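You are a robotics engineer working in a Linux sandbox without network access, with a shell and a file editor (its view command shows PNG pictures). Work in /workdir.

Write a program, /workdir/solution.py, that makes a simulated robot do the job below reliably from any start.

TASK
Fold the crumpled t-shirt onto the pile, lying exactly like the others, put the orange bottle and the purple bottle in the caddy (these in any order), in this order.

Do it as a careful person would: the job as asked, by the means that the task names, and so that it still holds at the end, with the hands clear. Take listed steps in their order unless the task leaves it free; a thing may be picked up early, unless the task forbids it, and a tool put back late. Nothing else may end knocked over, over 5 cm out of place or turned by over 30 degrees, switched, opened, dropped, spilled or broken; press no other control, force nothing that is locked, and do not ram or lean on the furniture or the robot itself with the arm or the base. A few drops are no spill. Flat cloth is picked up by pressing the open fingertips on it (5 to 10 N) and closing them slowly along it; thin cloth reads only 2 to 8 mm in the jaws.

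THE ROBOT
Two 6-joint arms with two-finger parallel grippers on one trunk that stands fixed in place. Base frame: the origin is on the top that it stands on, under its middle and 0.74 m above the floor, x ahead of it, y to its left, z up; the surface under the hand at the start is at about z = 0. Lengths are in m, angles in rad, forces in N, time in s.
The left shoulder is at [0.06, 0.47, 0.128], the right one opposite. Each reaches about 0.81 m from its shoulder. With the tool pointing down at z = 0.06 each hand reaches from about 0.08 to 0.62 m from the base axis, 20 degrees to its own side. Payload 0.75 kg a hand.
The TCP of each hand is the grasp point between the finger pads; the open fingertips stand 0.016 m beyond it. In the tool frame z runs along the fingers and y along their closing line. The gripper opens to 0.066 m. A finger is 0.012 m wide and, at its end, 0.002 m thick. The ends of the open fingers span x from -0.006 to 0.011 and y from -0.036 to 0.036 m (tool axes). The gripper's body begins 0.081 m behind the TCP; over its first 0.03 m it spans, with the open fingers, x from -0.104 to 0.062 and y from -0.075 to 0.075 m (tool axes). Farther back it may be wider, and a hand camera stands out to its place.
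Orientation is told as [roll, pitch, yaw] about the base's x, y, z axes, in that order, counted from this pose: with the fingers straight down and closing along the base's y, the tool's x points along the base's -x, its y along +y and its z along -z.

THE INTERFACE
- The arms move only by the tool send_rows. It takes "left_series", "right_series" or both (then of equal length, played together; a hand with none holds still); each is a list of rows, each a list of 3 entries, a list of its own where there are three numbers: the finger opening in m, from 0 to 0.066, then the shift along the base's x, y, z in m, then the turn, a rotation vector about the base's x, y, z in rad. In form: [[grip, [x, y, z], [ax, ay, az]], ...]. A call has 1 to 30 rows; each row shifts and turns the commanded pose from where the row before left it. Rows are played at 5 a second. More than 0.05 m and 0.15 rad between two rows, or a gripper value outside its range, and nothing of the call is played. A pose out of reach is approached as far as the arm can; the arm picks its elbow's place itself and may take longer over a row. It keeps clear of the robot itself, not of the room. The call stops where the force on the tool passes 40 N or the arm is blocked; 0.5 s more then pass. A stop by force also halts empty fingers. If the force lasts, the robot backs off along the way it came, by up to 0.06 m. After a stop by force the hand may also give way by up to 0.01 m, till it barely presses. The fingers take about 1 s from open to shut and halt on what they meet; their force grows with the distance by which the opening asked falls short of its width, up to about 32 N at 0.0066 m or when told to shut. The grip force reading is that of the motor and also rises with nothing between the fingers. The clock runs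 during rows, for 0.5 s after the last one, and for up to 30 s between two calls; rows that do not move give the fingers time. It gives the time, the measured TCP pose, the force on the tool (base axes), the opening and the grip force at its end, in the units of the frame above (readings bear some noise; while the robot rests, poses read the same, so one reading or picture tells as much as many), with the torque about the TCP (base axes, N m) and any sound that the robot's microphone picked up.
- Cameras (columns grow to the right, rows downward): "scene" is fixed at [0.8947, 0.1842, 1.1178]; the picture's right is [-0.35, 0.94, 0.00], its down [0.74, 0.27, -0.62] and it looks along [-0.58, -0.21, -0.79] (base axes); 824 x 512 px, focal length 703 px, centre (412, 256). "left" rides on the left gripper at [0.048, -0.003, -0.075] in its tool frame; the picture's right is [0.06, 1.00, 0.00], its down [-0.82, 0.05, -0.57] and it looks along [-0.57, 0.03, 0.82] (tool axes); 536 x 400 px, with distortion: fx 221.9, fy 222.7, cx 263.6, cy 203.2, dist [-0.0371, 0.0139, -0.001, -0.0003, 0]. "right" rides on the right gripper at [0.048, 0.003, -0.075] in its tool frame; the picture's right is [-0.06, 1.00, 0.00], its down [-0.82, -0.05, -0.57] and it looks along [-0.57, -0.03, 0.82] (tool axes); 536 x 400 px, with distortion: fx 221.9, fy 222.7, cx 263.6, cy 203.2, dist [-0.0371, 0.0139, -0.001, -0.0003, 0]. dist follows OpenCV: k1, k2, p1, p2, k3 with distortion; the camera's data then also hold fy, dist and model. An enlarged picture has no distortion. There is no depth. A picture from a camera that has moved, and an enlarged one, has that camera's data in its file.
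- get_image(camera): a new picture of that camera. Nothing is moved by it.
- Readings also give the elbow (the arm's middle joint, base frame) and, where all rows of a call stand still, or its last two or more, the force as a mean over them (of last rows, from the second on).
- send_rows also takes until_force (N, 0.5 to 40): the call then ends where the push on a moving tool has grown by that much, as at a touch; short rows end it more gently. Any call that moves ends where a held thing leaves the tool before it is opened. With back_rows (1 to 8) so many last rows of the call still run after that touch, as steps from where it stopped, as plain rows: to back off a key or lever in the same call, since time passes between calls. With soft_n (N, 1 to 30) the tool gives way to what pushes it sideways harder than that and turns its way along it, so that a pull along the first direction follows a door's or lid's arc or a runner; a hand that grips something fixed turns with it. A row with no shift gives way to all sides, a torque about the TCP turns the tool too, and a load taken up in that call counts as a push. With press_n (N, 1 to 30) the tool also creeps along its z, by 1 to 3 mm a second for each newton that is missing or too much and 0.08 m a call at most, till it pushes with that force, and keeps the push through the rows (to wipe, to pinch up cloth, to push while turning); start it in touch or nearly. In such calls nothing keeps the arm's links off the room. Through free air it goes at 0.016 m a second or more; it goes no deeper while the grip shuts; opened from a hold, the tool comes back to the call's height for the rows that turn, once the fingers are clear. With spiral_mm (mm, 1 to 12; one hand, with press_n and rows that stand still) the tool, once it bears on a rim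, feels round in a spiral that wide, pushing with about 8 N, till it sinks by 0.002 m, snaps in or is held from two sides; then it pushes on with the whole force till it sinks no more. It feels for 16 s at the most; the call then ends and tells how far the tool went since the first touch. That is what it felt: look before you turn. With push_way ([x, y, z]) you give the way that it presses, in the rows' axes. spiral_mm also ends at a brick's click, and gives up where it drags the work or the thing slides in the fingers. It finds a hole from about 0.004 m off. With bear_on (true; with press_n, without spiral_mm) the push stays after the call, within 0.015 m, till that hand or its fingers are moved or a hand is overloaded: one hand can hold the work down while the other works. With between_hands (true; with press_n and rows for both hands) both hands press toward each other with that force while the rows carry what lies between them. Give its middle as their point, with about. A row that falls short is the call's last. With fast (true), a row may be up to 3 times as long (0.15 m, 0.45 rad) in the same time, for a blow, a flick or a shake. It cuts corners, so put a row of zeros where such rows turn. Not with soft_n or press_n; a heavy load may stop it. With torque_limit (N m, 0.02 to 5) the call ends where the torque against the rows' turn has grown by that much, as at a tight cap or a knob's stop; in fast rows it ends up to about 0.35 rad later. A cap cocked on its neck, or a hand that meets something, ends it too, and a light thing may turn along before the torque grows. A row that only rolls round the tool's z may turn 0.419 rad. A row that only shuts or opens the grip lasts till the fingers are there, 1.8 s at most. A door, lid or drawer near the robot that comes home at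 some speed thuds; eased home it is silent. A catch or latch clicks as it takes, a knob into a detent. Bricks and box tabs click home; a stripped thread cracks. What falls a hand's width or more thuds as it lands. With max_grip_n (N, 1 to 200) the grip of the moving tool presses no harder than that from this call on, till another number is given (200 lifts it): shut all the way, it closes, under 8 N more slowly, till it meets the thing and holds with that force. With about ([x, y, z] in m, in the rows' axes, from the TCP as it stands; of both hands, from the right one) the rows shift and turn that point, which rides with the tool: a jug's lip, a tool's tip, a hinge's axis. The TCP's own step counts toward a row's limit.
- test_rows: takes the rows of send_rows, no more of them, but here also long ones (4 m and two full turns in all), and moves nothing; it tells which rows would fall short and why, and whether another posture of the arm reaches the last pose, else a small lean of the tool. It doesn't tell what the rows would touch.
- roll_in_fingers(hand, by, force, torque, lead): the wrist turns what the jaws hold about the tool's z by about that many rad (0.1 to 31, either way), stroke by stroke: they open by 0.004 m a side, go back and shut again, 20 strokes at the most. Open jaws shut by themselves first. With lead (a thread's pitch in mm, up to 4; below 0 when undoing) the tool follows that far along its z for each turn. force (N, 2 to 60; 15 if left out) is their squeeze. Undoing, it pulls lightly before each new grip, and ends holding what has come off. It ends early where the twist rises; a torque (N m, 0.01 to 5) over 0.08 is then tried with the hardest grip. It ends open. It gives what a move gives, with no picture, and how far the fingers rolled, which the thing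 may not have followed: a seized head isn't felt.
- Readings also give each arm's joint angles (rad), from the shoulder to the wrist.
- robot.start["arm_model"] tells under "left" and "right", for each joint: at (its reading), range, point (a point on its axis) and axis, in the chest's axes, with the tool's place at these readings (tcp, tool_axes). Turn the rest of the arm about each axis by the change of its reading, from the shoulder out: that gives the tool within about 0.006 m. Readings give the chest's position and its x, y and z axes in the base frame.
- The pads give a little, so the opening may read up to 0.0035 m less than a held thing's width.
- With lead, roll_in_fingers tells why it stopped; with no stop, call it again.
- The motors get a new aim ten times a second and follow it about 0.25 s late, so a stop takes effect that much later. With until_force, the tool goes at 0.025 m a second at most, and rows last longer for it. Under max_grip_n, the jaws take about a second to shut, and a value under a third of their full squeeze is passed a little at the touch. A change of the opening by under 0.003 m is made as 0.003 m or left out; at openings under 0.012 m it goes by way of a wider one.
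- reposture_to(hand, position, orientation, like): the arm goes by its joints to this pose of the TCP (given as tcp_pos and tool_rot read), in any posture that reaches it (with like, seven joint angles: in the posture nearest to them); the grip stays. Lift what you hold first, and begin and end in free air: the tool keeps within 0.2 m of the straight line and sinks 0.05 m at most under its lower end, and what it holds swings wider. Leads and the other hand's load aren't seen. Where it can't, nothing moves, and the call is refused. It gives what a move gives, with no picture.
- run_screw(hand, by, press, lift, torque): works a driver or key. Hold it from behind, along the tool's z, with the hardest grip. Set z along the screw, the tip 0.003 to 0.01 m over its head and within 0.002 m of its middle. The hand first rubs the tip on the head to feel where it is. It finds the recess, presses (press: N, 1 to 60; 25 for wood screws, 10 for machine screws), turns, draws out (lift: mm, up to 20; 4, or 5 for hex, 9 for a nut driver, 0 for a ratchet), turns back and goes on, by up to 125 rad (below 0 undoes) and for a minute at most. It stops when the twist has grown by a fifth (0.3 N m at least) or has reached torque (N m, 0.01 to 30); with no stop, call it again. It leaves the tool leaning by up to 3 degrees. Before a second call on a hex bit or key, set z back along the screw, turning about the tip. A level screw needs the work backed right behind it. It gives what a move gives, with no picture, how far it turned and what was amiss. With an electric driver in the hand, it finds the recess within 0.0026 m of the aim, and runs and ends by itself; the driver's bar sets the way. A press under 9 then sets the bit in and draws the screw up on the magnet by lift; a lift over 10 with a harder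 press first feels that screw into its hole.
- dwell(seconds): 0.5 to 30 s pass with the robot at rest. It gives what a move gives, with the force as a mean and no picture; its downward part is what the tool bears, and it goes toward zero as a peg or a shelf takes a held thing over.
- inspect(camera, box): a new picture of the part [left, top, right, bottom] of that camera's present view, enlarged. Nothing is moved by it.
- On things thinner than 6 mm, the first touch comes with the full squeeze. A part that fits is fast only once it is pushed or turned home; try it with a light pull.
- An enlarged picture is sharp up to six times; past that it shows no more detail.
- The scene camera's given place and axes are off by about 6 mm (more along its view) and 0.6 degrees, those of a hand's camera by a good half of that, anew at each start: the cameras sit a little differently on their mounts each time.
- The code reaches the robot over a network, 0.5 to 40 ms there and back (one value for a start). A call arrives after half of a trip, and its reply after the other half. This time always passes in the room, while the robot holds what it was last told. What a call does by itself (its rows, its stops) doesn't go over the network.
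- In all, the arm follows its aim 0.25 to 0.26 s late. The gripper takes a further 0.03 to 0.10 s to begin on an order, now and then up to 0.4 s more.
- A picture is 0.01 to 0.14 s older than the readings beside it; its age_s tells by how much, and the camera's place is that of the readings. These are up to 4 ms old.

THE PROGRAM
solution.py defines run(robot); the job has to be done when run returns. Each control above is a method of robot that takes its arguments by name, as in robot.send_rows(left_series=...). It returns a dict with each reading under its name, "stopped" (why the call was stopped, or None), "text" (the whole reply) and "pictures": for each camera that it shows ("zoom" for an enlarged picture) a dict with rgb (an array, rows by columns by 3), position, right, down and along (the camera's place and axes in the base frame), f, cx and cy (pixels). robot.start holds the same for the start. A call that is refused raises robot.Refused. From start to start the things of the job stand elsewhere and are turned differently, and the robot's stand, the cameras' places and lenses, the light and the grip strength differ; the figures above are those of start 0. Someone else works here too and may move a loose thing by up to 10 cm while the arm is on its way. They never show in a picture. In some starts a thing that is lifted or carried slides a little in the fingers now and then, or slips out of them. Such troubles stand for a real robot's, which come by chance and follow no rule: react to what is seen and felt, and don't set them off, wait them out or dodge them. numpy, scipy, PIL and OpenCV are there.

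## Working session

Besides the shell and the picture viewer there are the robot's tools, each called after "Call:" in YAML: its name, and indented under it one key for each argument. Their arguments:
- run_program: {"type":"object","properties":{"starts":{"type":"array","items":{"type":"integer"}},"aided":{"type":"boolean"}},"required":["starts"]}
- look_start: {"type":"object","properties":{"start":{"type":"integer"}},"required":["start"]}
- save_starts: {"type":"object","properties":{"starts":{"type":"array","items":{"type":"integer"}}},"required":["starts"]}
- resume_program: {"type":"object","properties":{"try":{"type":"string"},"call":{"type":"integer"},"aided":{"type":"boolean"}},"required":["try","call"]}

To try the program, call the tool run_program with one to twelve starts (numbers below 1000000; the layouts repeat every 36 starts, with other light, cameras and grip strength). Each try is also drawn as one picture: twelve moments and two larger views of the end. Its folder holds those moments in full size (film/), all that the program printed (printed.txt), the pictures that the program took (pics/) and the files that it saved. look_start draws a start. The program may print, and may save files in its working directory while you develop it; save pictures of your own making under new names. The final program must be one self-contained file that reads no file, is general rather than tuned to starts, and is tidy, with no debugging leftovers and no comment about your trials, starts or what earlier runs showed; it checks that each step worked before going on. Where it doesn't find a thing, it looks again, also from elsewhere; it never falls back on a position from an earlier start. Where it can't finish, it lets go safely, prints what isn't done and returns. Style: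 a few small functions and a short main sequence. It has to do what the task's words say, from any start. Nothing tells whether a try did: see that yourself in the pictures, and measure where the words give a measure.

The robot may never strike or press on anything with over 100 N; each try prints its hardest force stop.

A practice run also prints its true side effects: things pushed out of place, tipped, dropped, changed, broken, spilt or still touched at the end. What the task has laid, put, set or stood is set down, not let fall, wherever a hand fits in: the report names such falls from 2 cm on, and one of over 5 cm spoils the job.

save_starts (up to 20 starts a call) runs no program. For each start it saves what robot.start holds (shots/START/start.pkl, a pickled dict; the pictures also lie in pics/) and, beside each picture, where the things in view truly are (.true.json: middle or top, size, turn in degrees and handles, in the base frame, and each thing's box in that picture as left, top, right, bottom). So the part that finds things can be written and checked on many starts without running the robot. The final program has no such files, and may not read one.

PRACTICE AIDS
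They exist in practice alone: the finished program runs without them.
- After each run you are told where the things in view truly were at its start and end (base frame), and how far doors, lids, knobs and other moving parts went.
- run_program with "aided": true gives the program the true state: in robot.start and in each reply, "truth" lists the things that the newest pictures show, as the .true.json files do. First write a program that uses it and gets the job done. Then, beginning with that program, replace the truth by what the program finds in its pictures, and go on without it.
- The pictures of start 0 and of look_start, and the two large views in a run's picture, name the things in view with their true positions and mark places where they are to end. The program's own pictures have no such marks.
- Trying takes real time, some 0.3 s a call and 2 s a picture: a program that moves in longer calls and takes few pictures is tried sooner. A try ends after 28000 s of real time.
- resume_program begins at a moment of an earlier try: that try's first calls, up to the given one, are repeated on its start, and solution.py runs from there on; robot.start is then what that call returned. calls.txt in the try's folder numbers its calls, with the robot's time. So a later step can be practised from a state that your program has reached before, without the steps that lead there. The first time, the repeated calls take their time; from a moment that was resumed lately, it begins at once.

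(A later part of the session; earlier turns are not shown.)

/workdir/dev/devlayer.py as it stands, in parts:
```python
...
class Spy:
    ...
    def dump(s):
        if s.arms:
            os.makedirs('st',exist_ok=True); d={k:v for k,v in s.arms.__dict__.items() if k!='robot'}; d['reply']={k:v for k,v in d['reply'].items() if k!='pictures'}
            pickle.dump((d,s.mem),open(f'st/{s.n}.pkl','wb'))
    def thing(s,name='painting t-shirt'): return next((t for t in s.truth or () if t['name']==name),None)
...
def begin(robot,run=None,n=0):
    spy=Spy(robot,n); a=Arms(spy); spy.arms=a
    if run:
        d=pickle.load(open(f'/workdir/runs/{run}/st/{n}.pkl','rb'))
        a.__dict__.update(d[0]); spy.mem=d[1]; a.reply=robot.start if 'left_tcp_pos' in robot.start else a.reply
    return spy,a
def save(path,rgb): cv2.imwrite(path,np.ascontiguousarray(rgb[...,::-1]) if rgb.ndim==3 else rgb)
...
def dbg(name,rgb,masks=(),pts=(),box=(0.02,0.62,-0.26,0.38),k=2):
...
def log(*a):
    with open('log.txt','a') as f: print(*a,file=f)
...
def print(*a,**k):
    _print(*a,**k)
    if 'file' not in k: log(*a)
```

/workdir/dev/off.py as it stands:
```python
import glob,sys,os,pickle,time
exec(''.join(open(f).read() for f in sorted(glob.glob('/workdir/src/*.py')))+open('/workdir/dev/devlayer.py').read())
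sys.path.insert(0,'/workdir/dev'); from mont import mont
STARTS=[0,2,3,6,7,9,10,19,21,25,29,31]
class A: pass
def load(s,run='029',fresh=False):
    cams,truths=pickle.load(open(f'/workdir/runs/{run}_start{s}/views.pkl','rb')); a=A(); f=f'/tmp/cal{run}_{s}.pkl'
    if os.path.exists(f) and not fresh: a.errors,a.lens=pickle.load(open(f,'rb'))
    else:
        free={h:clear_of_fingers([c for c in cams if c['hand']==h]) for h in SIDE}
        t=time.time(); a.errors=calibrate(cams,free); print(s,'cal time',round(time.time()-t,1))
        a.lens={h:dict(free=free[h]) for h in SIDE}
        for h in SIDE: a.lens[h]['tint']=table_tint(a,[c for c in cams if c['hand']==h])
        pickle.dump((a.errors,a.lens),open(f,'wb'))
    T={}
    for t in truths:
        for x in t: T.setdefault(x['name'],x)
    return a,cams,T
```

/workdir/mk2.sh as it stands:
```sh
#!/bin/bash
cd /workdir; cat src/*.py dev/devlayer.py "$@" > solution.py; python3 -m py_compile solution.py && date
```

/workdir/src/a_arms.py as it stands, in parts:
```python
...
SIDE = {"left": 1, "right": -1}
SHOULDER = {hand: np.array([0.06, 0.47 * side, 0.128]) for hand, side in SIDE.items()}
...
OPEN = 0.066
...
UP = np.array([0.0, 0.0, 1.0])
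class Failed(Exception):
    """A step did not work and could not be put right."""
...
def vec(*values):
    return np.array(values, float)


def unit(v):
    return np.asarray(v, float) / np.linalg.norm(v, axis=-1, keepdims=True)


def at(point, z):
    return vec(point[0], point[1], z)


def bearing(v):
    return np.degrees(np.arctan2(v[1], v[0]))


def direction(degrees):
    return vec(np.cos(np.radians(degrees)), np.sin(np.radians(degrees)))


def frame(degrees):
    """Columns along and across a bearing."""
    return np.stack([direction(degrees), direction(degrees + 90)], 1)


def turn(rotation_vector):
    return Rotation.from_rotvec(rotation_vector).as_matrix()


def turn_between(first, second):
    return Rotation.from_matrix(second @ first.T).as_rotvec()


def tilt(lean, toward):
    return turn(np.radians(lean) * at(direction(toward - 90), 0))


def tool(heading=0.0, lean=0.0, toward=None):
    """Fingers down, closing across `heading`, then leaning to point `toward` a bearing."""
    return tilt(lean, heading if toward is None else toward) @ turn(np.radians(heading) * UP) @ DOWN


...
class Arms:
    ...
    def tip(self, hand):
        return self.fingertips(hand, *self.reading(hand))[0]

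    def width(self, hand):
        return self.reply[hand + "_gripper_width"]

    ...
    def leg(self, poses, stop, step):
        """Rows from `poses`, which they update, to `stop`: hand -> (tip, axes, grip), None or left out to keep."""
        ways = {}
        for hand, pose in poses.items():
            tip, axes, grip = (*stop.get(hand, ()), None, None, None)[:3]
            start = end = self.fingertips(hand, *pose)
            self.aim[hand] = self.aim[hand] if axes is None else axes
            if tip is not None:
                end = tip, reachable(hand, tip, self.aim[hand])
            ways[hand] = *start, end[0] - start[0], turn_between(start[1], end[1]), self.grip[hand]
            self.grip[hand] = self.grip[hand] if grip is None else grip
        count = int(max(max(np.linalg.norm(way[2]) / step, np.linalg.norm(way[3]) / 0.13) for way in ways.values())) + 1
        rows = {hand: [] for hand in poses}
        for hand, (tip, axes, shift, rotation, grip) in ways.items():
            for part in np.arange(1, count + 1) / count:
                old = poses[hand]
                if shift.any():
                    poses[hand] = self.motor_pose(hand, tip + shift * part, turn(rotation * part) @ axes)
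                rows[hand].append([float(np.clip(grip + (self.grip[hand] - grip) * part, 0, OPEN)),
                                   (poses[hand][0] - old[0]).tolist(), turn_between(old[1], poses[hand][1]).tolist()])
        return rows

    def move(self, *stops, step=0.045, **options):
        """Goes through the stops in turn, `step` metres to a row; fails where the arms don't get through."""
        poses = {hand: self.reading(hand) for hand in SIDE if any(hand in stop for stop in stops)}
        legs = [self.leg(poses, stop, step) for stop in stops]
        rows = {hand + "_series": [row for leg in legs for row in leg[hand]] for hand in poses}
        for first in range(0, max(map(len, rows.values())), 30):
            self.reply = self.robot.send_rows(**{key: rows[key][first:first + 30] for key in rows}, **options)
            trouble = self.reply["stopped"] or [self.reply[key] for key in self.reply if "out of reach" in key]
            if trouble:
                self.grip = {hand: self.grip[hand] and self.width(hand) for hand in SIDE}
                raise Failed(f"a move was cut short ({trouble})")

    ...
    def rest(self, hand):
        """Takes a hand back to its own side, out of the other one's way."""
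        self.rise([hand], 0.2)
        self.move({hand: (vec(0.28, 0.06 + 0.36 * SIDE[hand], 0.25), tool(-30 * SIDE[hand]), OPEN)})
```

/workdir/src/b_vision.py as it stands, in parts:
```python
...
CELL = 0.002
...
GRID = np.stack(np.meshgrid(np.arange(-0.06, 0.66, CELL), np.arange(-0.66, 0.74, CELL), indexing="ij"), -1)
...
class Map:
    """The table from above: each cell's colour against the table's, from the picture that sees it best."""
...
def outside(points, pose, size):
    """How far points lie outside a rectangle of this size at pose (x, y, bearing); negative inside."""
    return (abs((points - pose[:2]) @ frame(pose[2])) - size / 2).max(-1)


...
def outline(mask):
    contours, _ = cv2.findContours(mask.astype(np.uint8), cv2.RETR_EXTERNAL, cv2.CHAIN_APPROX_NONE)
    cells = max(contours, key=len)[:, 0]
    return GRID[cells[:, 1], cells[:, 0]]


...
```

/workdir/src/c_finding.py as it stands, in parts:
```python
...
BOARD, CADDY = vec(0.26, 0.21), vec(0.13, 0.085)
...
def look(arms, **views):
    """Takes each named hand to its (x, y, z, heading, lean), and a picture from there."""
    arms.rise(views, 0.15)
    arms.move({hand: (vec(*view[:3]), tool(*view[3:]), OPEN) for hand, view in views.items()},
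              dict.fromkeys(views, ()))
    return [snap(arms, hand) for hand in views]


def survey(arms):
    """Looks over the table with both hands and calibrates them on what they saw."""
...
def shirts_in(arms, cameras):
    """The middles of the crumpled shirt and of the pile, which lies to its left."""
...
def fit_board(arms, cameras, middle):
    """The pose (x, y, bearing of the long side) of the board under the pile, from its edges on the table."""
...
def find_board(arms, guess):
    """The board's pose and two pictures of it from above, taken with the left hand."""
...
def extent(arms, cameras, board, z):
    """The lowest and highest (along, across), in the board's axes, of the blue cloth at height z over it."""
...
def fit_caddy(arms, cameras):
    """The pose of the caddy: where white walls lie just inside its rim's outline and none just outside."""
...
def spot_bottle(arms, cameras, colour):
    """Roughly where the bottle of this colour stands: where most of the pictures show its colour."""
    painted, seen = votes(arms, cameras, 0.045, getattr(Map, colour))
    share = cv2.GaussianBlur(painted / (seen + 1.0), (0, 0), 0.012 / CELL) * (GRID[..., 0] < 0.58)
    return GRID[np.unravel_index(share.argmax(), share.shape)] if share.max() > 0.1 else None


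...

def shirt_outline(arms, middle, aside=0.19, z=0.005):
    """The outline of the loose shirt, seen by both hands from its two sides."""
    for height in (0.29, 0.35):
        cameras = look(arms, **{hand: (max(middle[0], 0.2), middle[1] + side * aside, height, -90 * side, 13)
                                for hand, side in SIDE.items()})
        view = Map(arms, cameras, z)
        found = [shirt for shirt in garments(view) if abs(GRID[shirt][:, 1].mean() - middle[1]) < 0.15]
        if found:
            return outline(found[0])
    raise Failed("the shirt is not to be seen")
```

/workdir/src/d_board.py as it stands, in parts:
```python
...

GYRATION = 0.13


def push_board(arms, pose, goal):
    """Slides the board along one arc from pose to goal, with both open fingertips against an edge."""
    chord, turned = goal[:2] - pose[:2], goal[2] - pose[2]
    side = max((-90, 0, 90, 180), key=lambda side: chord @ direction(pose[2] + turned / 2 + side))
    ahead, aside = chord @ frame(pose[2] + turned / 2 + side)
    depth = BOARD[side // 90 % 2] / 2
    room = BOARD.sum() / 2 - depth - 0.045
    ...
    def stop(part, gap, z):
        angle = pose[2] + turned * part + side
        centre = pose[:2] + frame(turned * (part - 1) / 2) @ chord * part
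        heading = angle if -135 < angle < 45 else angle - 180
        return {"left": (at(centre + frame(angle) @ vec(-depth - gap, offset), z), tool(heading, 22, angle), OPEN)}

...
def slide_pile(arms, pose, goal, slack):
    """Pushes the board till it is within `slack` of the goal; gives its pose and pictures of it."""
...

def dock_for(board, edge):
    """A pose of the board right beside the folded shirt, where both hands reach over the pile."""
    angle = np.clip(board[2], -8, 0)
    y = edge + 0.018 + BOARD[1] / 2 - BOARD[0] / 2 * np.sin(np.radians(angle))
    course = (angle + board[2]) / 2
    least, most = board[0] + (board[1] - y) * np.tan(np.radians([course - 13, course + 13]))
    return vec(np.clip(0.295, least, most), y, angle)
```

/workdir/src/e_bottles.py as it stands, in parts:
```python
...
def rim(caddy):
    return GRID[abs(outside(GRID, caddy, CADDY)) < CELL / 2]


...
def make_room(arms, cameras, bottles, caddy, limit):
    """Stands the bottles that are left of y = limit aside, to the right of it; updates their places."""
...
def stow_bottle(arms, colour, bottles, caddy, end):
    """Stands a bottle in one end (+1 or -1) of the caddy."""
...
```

View /workdir/runs/016_start1/top045.png

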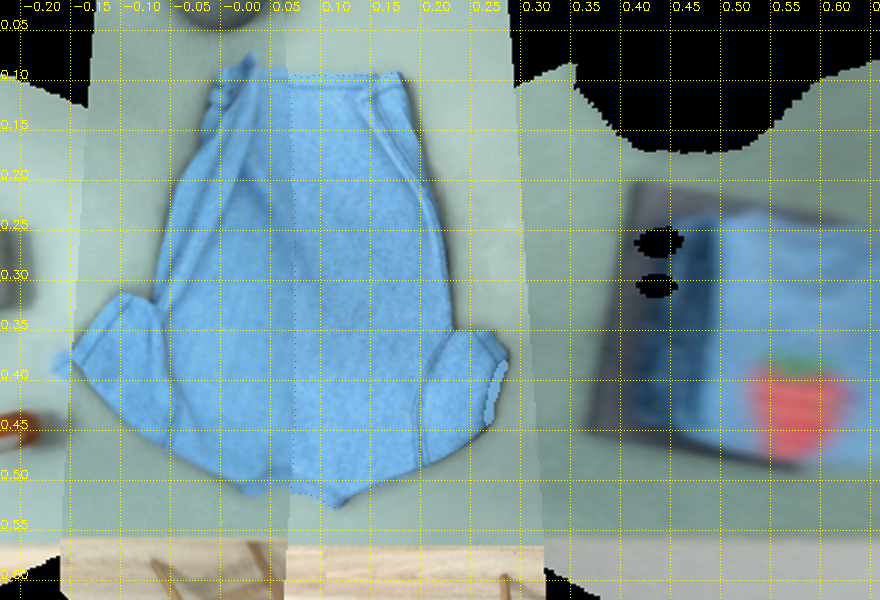

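View /workdir/runs/032_start2/top084.png

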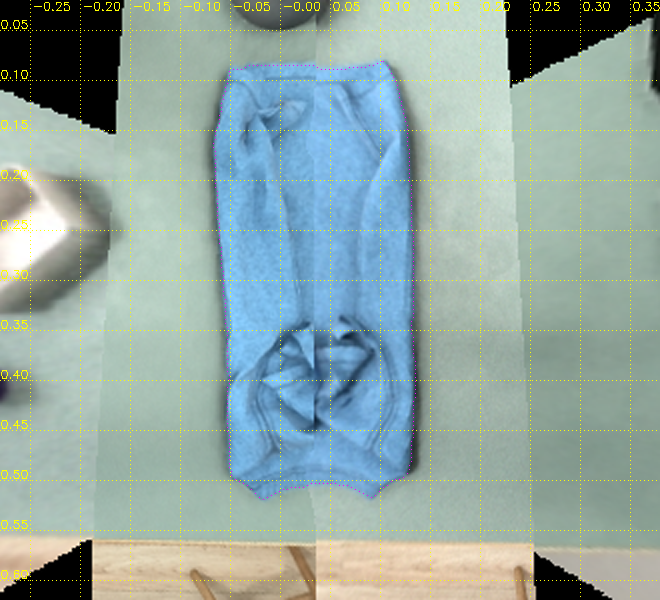

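```bash
cd /workdir && cp -r src /tmp/src_032 && python3 - <<'E'
import re
def sub(f,a,b):
    s=open(f).read(); assert s.count(a)==1,(f,a,s.count(a)); open(f,'w').write(s.replace(a,b))
# rows never longer than allowed
sub('src/a_arms.py','''        rows = {hand + "_series": [row for leg in legs for row in leg[hand]] for hand in poses}
''','''        rows = {hand + "_series": [row for leg in legs for row in leg[hand]] for hand in poses}
''')
sub('src/a_arms.py','''                rows[hand].append([float(np.clip(grip + (self.grip[hand] - grip) * part, 0, OPEN)),
                                   (poses[hand][0] - old[0]).tolist(), turn_between(old[1], poses[hand][1]).tolist()])
''','''                moved, turned = capped(poses[hand][0] - old[0], 0.049), capped(turn_between(old[1], poses[hand][1]), 0.149)
                poses[hand] = old[0] + moved, turn(turned) @ old[1]
                opening = float(np.clip(grip + (self.grip[hand] - grip) * part, 0, OPEN))
                rows[hand].append([opening, moved.tolist(), turned.tolist()])
''')
sub('src/a_arms.py','''def at(point, z):''','''def capped(v, length):
    return v * length / max(length, np.linalg.norm(v))


def at(point, z):''')
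sub('src/c_finding.py','''def shirt_outline(arms, middle, aside=0.19, z=0.005):
    """The outline of the loose shirt, seen by both hands from its two sides."""
    for height in (0.29, 0.35):
        cameras = look(arms, **{hand: (max(middle[0], 0.2), middle[1] + side * aside, height, -90 * side, 13)
                                for hand, side in SIDE.items()})
''','''def shirt_outline(arms, middle, asides=(0.24, 0.16), z=0.005):
    """The outline of the loose shirt, seen by both hands from its two sides."""
    for height in (0.29, 0.35):
        cameras = [camera for aside in asides for camera in
                   look(arms, **{hand: (max(middle[0], 0.2), middle[1] + side * aside, height, -90 * side, 13)
                                 for hand, side in SIDE.items()})]
''')
s=open('src/d_board.py').read()
s=s[:s.index('def dock_for')]+'''def hindrance(pose, goal):
    """How badly a sideways push from pose to goal would slip on the fingertips or graze the arm's foot."""
    ahead, aside = abs((goal[:2] - pose[:2]) @ frame((pose[2] + goal[2]) / 2 + 90))
    gaps = [outside(ARM_FOOT, on_arc(pose, goal, part), BOARD).min() for part in np.linspace(0, 1, 12)]
    return max(0, aside - 0.19 * ahead) * 3 + np.maximum(0, 0.027 - np.array(gaps)).mean() * 10


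def dock_for(board, edge):
    """A pose of the board right beside the folded shirt, where the right hand too reaches over the pile."""
    def beside(x, angle):
        across = (edge[edge[:, 0] < x + 0.14] - (x, 0)) @ direction(angle + 90)
        return vec(x, (across.max() + BOARD[1] / 2 + 0.016) / direction(angle)[0], angle)

    def cost(dock):
        return np.hypot(*dock[:2] + frame(dock[2]) @ vec(0.09, -0.075) - SHOULDER["right"][:2]) + hindrance(board, dock)

    return min((beside(x, angle) for x in np.arange(0.29, 0.41, 0.01) for angle in range(-20, 13, 4)), key=cost)


def way_home(board, home):
    """The pose nearest to `home` that the board gets to without catching on the arm's foot."""
    return min((home + (ahead, 0, 0) for ahead in np.arange(0, 0.021, 0.004)),
               key=lambda goal: goal[0] + hindrance(board, goal))
'''
s=s.replace('''GYRATION = 0.13
''','''GYRATION = 0.13
ARM_FOOT = GRID[abs(np.max((GRID - SHOULDER["left"][:2]) @ direction(np.arange(0, 360, 45)), 2) - 0.105) < CELL / 2]


def on_arc(pose, goal, part):
    """The pose this far along the steadily turning way from pose to goal."""
    turned = goal[2] - pose[2]
    return vec(*pose[:2] + frame(turned * (part - 1) / 2) @ (goal[:2] - pose[:2]) * part, pose[2] + turned * part)
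''').replace('''        angle = pose[2] + turned * part + side
        centre = pose[:2] + frame(turned * (part - 1) / 2) @ chord * part
''','''        *centre, angle = on_arc(pose, goal, part) + (0, 0, side)
''')
open('src/d_board.py','w').write(s)
E
cat > src/f_shirt.py <<'E'


# ---------------------------------------------------------------- the shirt

LENGTH, HEM = 0.43, 0.295
PAUSE = dict.fromkeys(SIDE, ())


def holding(arms, hands=SIDE):
    if any(arms.width(hand) < 0.0012 for hand in hands):
        raise Failed("the cloth is not in the fingers")


def pinch(arms, grips, opening, z=0.003):
    """Presses the open fingertips on the cloth and closes them along it; grips: hand -> (place, axes)."""
    def stop(height):
        return {hand: (at(place, z + height), axes, opening) for hand, (place, axes) in grips.items()}

    still = dict.fromkeys(grips, ())
    arms.move(stop(0.14), stop(0.05), stop(0.012))
    arms.move(stop(0.001), step=0.008)
    arms.move(still, still, still, dict.fromkeys(grips, (None, None, 0)), press_n=7)
    holding(arms, grips)


def unroll(arms, ends, toward):
    """Lets go at `ends`: the leading finger lifts away and the other strokes the pinched edge out flat."""
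    ahead = at(direction(toward), 0)
    axes = {hand: tilt(22, toward) @ arms.aim[hand] for hand in ends}

    def stop(stroke, rise):
        return {hand: (ends[hand] + ahead * (0.02 + stroke) + UP * (0.011 + rise), axes[hand], 0.06) for hand in ends}

    arms.move({hand: (ends[hand],) for hand in ends}, dict.fromkeys(ends, (None, None, 0.016)))
    arms.move(stop(0, 0), stop(0.04, 0.002), step=0.01)
    arms.move(stop(0.05, 0.1))


def fold_over(arms, ends, rise):
    """Carries what the hands hold in an arc to `ends` and lets go."""
    starts = {hand: arms.tip(hand) for hand in ends}
    arms.move(*[{hand: (starts[hand] + (ends[hand] + 0.012 * UP - starts[hand]) * (1 - np.cos(angle)) / 2
                        + UP * np.sin(angle) * rise,) for hand in ends}
                for angle in np.radians([25, 50, 75, 90, 90, 110, 135, 160, 180])], step=0.025)
    holding(arms, ends)
    unroll(arms, ends, bearing(sum(ends[hand] - starts[hand] for hand in ends)))


def abreast(lane, half, *places):
    """Stops for both hands, `half` to either side of y = lane, at these (x, z)."""
    return [{hand: (vec(x, lane + side * half, z),) for hand, side in SIDE.items()} for x, z in places]


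def spread_by_cuffs(arms, heap, lane):
    """Lifts the heap by its two farthest tips, the cuffs, and draws the body out flat, hem to the robot."""
    edge = shirt_outline(arms, heap, [0.19])
    spans = np.linalg.norm(edge[:, None] - edge, axis=2)
    right, left = sorted(edge[list(np.unravel_index(spans.argmax(), spans.shape))], key=lambda tip: tip[1])
    angle = bearing(left - right)
    left, right = left + frame(angle) @ vec(-0.026, 0.022), right + frame(angle) @ vec(0.027, 0.008)
    headings = {"left": angle - 180, "right": bearing(right - SHOULDER["right"][:2])}
    pinch(arms, {"left": (left, tool(headings["left"])), "right": (right, tool(headings["right"]))}, 0.036)

    def stop(part, half, z):
        middle = (left + right) / 2 * (1 - part) + vec(0.24, lane) * part
        return {hand: (at(middle + side * half * direction(angle + (90 - angle) * part), z),
                       tool(headings[hand] + (90 - angle) * part)) for hand, side in SIDE.items()}

    arms.move(stop(0, 0.11, 0.07), stop(0.5, 0.175, 0.2), stop(1, 0.21, 0.34), stop(1, 0.22, 0.38), step=0.035)
    holding(arms)
    arms.move(*abreast(lane, 0.21, (0.08, 0.33)), PAUSE, step=0.03)
    arms.move(*abreast(lane, 0.21, (0.12, 0.27), (0.22, 0.18), (0.35, 0.07), (0.44, 0.015)), step=0.025)
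    holding(arms)
    arms.move(dict.fromkeys(SIDE, (None, None, 0.036)))


def hem_corners(edge):
    hem = edge[edge[:, 0] < edge[:, 0].min() + 0.07]
    return {hand: hem[(hem @ direction(135 * side)).argmax()] for hand, side in SIDE.items()}


def collar_of(edge):
    """The middle between the collar's two tips, which bound the outline on its far side."""
    hull = cv2.convexHull(edge.astype(np.float32))[:, 0]
    sides = np.roll(hull, -1, 0) - hull
    facing = unit(sides)[:, 1] - (np.hypot(*sides.T) < 0.06)
    return (hull + sides / 2)[facing.argmax()]


def hang_by_hem(arms, corners, lane):
    """Lifts the shirt by the corners of its hem and lays it down at full length."""
    if not 0.24 < np.hypot(*corners["left"] - corners["right"]) < 0.34:
        raise Failed("the hem does not lie open")
    pinch(arms, {hand: (corners[hand] + vec(0.013, -0.006 * side), tool()) for hand, side in SIDE.items()}, 0.04)
    x, half = arms.tip("left")[0], HEM / 2 - 0.01
    arms.move(*abreast(lane, half, (x + 0.02, 0.08), (x + 0.11, 0.22), (0.39, 0.33), (0.46, 0.44), (0.52, 0.45)),
              PAUSE, PAUSE, PAUSE, step=0.04)
    holding(arms)
    arms.move(*abreast(lane, half, (0.51, 0.4), (0.43, 0.31), (0.3, 0.19), (0.17, 0.07), (0.115, 0.02)), step=0.03)
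    arms.move(*abreast(lane, half, (0.11, 0.008)), dict.fromkeys(SIDE, (None, None, 0.04)))


def lay_face_down(arms, lane):
    """Hangs the shirt by its hem till it lies straight and at full length; gives its outline and bearing."""
    for attempt in range(5):
        edge = shirt_outline(arms, vec(0.31, lane))
        corners, collar = hem_corners(edge), collar_of(edge)
        sides = [np.hypot(*collar - corner) for corner in corners.values()]
        hem = np.hypot(*corners["left"] - corners["right"])
        log("flat?", corners, collar, np.round(sides, 3), round(hem, 3))
        if min(sides) > np.hypot(LENGTH, HEM / 2) - 0.012 - 0.005 * attempt and hem > HEM - 0.015 - 0.005 * attempt:
            return edge, bearing(collar - sum(corners.values()) / 2)
        hang_by_hem(arms, corners, lane)
    raise Failed("the shirt does not lie flat")


def fold_sides(arms, lane, edge, angle, width):
    """Folds in whatever is too wide, first near the hem and then at the sleeves; gives the strip's outline."""
    for _ in range(6):
        collar = collar_of(edge)
        along, across = ((edge - collar) @ frame(angle)).T
        for level, inset, span, rise, heights in ((0.04 - LENGTH, 0.006, width - 0.002, 0.07, (0.012, 0.012)),
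                                                  (-0.125, 0.012, width + 0.015, 0.09, (0.015, 0.021))):
            out = {hand: (side * across[abs(along - level) < 0.008]).max() - inset for hand, side in SIDE.items()}
            wide = [hand for hand in SIDE if out[hand] > width / 2 + 0.02]
            if wide:
                break
        else:
            return edge
        log("fold", collar, round(angle, 1), out)
        pinch(arms, {hand: (collar + frame(angle) @ vec(level, SIDE[hand] * out[hand]), tool(angle)) for hand in wide}, 0.036)
        for hand, z in zip(wide, heights):
            fold_over(arms, {hand: at(collar + frame(angle) @ vec(level + 0.003, SIDE[hand] * (span - out[hand])), z)}, rise)
            arms.move({hand: (vec(0.3, lane + SIDE[hand] * 0.23, 0.18),)})
        edge = shirt_outline(arms, vec(0.31, lane))
    raise Failed("the sides do not stay folded in")


def near_corners(edge, inset, least_half):
    """Two places just inside the end of the shirt that is nearest to the robot, `inset` from its sides."""
    end = edge[edge[:, 0] < np.percentile(edge[:, 0], 5) + 0.035]
    middle, half = (end[:, 1].max() + end[:, 1].min()) / 2, max(np.ptp(end[:, 1]) / 2 - inset, least_half)
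    lines = {hand: middle + side * half for hand, side in SIDE.items()}
    return {hand: vec(end[abs(end[:, 1] - y) < 0.012, 0].min() + 0.012, y) for hand, y in lines.items()}, half


def halve(arms, edge, angle):
    """Folds the hem over towards the shoulders."""
    collar = collar_of(edge)
    grips, half = near_corners(edge, 0.016, 0.064)
    pinch(arms, {hand: (np.maximum(grips[hand], (0.11, -1)), tool(-90 * side, 25)) for hand, side in SIDE.items()},
          0.04, 0.007)
    fold_over(arms, {hand: at(collar + frame(angle) @ vec(-0.085, side * half), 0.024) for hand, side in SIDE.items()}, 0.16)


def lay_on_pile(arms, grips, half, pile, angle, top):
    """Lifts the folded shirt by the corners of its fold and lays it on the pile, collar first and face up."""
    pinch(arms, {hand: (grips[hand], tool(-90 * side, 24)) for hand, side in SIDE.items()}, 0.045, 0.009)
    arms.move(*[{hand: (at(grips[hand] + vec(ahead, 0), z),) for hand in SIDE}
                for ahead, z in ((0.015, 0.07), (0.06, 0.17), (0.1, 0.25), (0.1, top + 0.29))], step=0.03)
    holding(arms)

    def stop(along, up):
        return {hand: (at(pile + frame(angle) @ vec(along, side * half), top + up), tool(angle - 90 * side, 24))
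                for hand, side in SIDE.items()}

    arms.move(stop(-0.13, 0.27), PAUSE, PAUSE, step=0.03)
    holding(arms)
    arms.move(*[stop(*place) for place in ((-0.13, 0.23), (-0.1, 0.205), (-0.04, 0.15), (0.02, 0.095))], step=0.025)
    arms.move(stop(0.063, 0.048), stop(0.085, 0.025), step=0.02)
    unroll(arms, {hand: place for hand, (place, _) in stop(0.085, 0.022).items()}, angle)
E
cat > dev/hooks.py <<'E'
_so=shirt_outline
def shirt_outline(arms,*a,**k):
    global _gm
    e=_so(arms,*a,**k); spy=arms.robot; v=_gm
    m=np.zeros(GRID.shape[:2],np.uint8); cv2.fillPoly(m,[np.round((e-GRID[0,0])/CELL).astype(np.int32)[:,::-1]],1)
    dbg(f'top{spy.n:03d}.png',v.rgb,[m],[collar_of(e)],box=(0.04,0.58,-0.24,0.36)); t=spy.thing(); np.save(f'edge{spy.n:03d}.npy',e)
    if t: log('   truth',t['own_corners'],'neck',t['neck'],'top',t['top_z'],'corners',t['corners'])
    return e
_g=garments
def garments(v):
    global _gm
    _gm=v; return _g(v)
def judge(spy):
    """truth: package corners in the frame of the pile's top shirt"""
    t=spy.thing(); p=[x for x in spy.truth or () if x['name']=='folded t-shirt']
    if t and p:
        p=max(p,key=lambda x:x['centre'][2]); F=frame(p['yaw']%180-90); c=np.array(p['centre'][:2])
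        f=lambda q:np.round((np.array(q)[...,:2]-c)@F*1000).astype(int).tolist()
        print('> true corners',sorted(f(t['corners'])),'neck',f(t['neck']),'top',t['top_z'],'open',t['lies_open'])
E
cat > dev/e28.py <<'E'
def run(robot):
    spy,arms=begin(robot); M=spy.mem
    try:
        cams=survey(arms); pickle.dump((cams,[spy.truth]+[robot.start.get('truth')]),open('views.pkl','wb'))
        heap,pile=shirts_in(arms,cams); caddy=fit_caddy(arms,cams); bottles={c:spot_bottle(arms,cams,c) for c in('orange','purple')}
        r=rim(caddy); lane=max(0.03,(r[:,1]+np.where(r[:,0]<0.29,0.175,0.22)).max())
        log('>',heap,pile,caddy,bottles,round(lane,3)); M.update(heap=heap,pile=pile,caddy=caddy,bottles=bottles,lane=lane)
        make_room(arms,cams,bottles,caddy,lane-0.33)
        spread_by_cuffs(arms,heap,lane)
        edge,angle=lay_face_down(arms,lane); M.update(edge=edge,angle=angle)
        edge=fold_sides(arms,lane,edge,angle,0.189); M.update(edge=edge)
        halve(arms,edge,angle)
        edge=shirt_outline(arms,vec(0.36,lane),[0.16],0.012); grips,half=near_corners(edge,0.02,0.064); M.update(edge=edge,grips=grips,half=half)
        arms.rest('right'); home,cams=find_board(arms,vec(*pile,0)); dock=dock_for(home,edge); M.update(home=home,dock=dock)
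        board,cams=slide_pile(arms,home,dock,0.035); box=extent(arms,cams,board,0.04); M.update(board=board,box=box); print('> board',home,dock,board)
        lay_on_pile(arms,grips,half,board[:2]+frame(board[2])@box.mean(0),board[2],0.05)
        arms.rest('right'); board,cams=find_board(arms,board); log('> laid',extent(arms,cams,board,0.07).ravel()); judge(spy); pickle.dump((cams,board),open('laid.pkl','wb'))
        dbg(f'top{spy.n:03d}.png',Map(arms,cams,0.07).rgb,box=(0.13,0.49,board[1]-0.2,board[1]+0.2),k=3)
        slide_pile(arms,board,way_home(board,home),0.025); arms.rest('left')
        for c,end in(('orange',1),('purple',-1)): caddy=stow_bottle(arms,c,bottles,caddy,end)
        arms.rest('right')
    except Failed as e: print('FAILED',spy.n,str(e)[:300])
E
./mk2.sh dev/hooks.py dev/e28.py; cat > /tmp/d.py <<'E'
exec(open('/workdir/dev/off.py').read())
import os; os.chdir('/tmp')
for s in (1,2,3,4,5,8,11):
    d,M=pickle.load(open(f'/workdir/runs/032_start{s}/st/120.pkl','rb'))
    t=time.time(); dk=dock_for(M['home'],M['edge']); print(s,M['home'],dk,round(hindrance(M['home'],dk),3),way_home(dk,M['home']),round(time.time()-t,2), collar_of(M['edge']))
e=pickle.load(open(f'/workdir/runs/032_start2/st/120.pkl','rb'))[1]['edge']
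for s in STARTS:
    a,cams,T=load(s); heap,pile=shirts_in(a,cams); b=fit_board(a,[c for c in cams if c['hand']=='left'],pile); r=rim(fit_caddy(a,cams)); lane=max(0.03,(r[:,1]+np.where(r[:,0]<0.29,0.175,0.22)).max())
    if b is None: print(s,'none'); continue
    dk=dock_for(b,e+(0,lane-0.03)); print(s,round(lane,3),b,dk,'hind',round(hindrance(b,dk),3),way_home(dk,b)-b,'D',round(np.hypot(*dk[:2] + frame(dk[2]) @ vec(0.09, -0.075) - SHOULDER["right"][:2]),3), 'gap',np.round([outside(ARM_FOOT, on_arc(dk, way_home(dk,b), part), BOARD).min() for part in np.linspace(0, 1, 12)],3).min())
E
python3 /tmp/d.py
```

```text
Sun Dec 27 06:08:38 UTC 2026
1 [  0.355   0.495 -11.205] [  0.3     0.309 -12.   ] 0.0 [  0.355   0.495 -11.205] 0.07 [ 0.478 -0.018]
2 [0.318 0.511 9.392] [  0.32    0.283 -12.   ] 0.008 [0.322 0.511 9.392] 0.07 [0.509 0.04 ]
3 [ 0.341  0.499 20.204] [  0.32    0.305 -16.   ] 0.0 [ 0.341  0.499 20.204] 0.07 [0.48  0.008]
4 [  0.324   0.428 -13.284] [ 0.31  0.29 -8.  ] 0.002 [  0.324   0.428 -13.284] 0.07 [0.483 0.07 ]
5 [  0.374   0.462 -25.345] [ 0.3   0.26 -4.  ] 0.001 [  0.374   0.462 -25.345] 0.07 [0.504 0.039]
8 [  0.351   0.493 -21.305] [ 0.31   0.323 -8.   ] 0.01 [  0.355   0.493 -21.305] 0.07 [0.482 0.005]
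11 [0.387 0.529 2.598] [  0.33    0.323 -12.   ] 0.001 [0.387 0.529 2.598] 0.07 [0.473 0.042]
0 0.106 [ 0.358  0.553 -1.074] [ 0.31  0.35 -8.  ] hind 0.001 [0. 0. 0.] D 0.803 gap 0.025
2 0.03 [0.319 0.511 9.215] [  0.32    0.283 -12.   ] hind 0.007 [0.004 0.    0.   ] D 0.74 gap 0.026
3 0.03 [ 0.328  0.498 21.232] [  0.32    0.295 -16.   ] hind 0.015 [0.008 0.    0.   ] D 0.744 gap 0.025
6 0.03 [  0.389   0.534 -14.182] [ 0.3    0.274 -8.   ] hind 0.0 [0. 0. 0.] D 0.73 gap 0.027
7 0.072 [0.354 0.543 9.455] [  0.31    0.327 -12.   ] hind 0.0 [0. 0. 0.] D 0.775 gap 0.033
9 0.03 [  0.306   0.42  -10.441] [ 0.31   0.274 -8.   ] hind 0.055 [0.016 0.    0.   ] D 0.734 gap 0.026
10 0.082 [0.354 0.514 9.447] [ 0.32   0.324 -8.   ] hind 0.0 [0. 0. 0.] D 0.784 gap 0.039
19 0.03 [  0.384   0.514 -16.668] [ 0.3    0.274 -8.   ] hind 0.0 [0. 0. 0.] D 0.73 gap 0.027
21 0.05 [0.324 0.541 2.433] [ 0.31   0.294 -8.   ] hind 0.0 [0. 0. 0.] D 0.752 gap 0.029
25 0.03 [0.302 0.533 8.349] [  0.34    0.281 -12.   ] hind 0.035 [0.016 0.    0.   ] D 0.748 gap 0.025
29 0.03 [0.301 0.552 6.62 ] [  0.34    0.281 -12.   ] hind 0.031 [0.016 0.    0.   ] D 0.748 gap 0.027
31 0.092 [  0.36    0.545 -24.59 ] [ 0.34   0.323 -4.   ] hind 0.011 [0.004 0.    0.   ] D 0.8 gap 0.024
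```

```bash
cd /workdir && python3 - <<'E'
def sub(f,a,b):
    s=open(f).read(); assert s.count(a)==1,(f,a,s.count(a)); open(f,'w').write(s.replace(a,b))
sub('src/d_board.py','''    return max(0, aside - 0.19 * ahead) * 3 + np.maximum(0, 0.027 - np.array(gaps)).mean() * 10
''','''    grazing = np.maximum(0, 0.027 - np.array(gaps)).mean()
    return 3 * max(0, aside - 0.19 * ahead) + 10 * grazing + 0.0003 * abs(goal[2] - pose[2])
''')
sub('dev/e28.py','np.where(r[:,0]<0.29,0.175,0.22)','np.where(r[:,0]<0.32,0.175,0.21)')
sub('dev/e28.py','spread_by_cuffs(arms,heap,lane)','spread_by_cuffs(arms,heap,max(lane,r[:,1].max()+0.22))')
E
./mk2.sh dev/hooks.py dev/e28.py; nproc
```

```text
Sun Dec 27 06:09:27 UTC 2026
2
```

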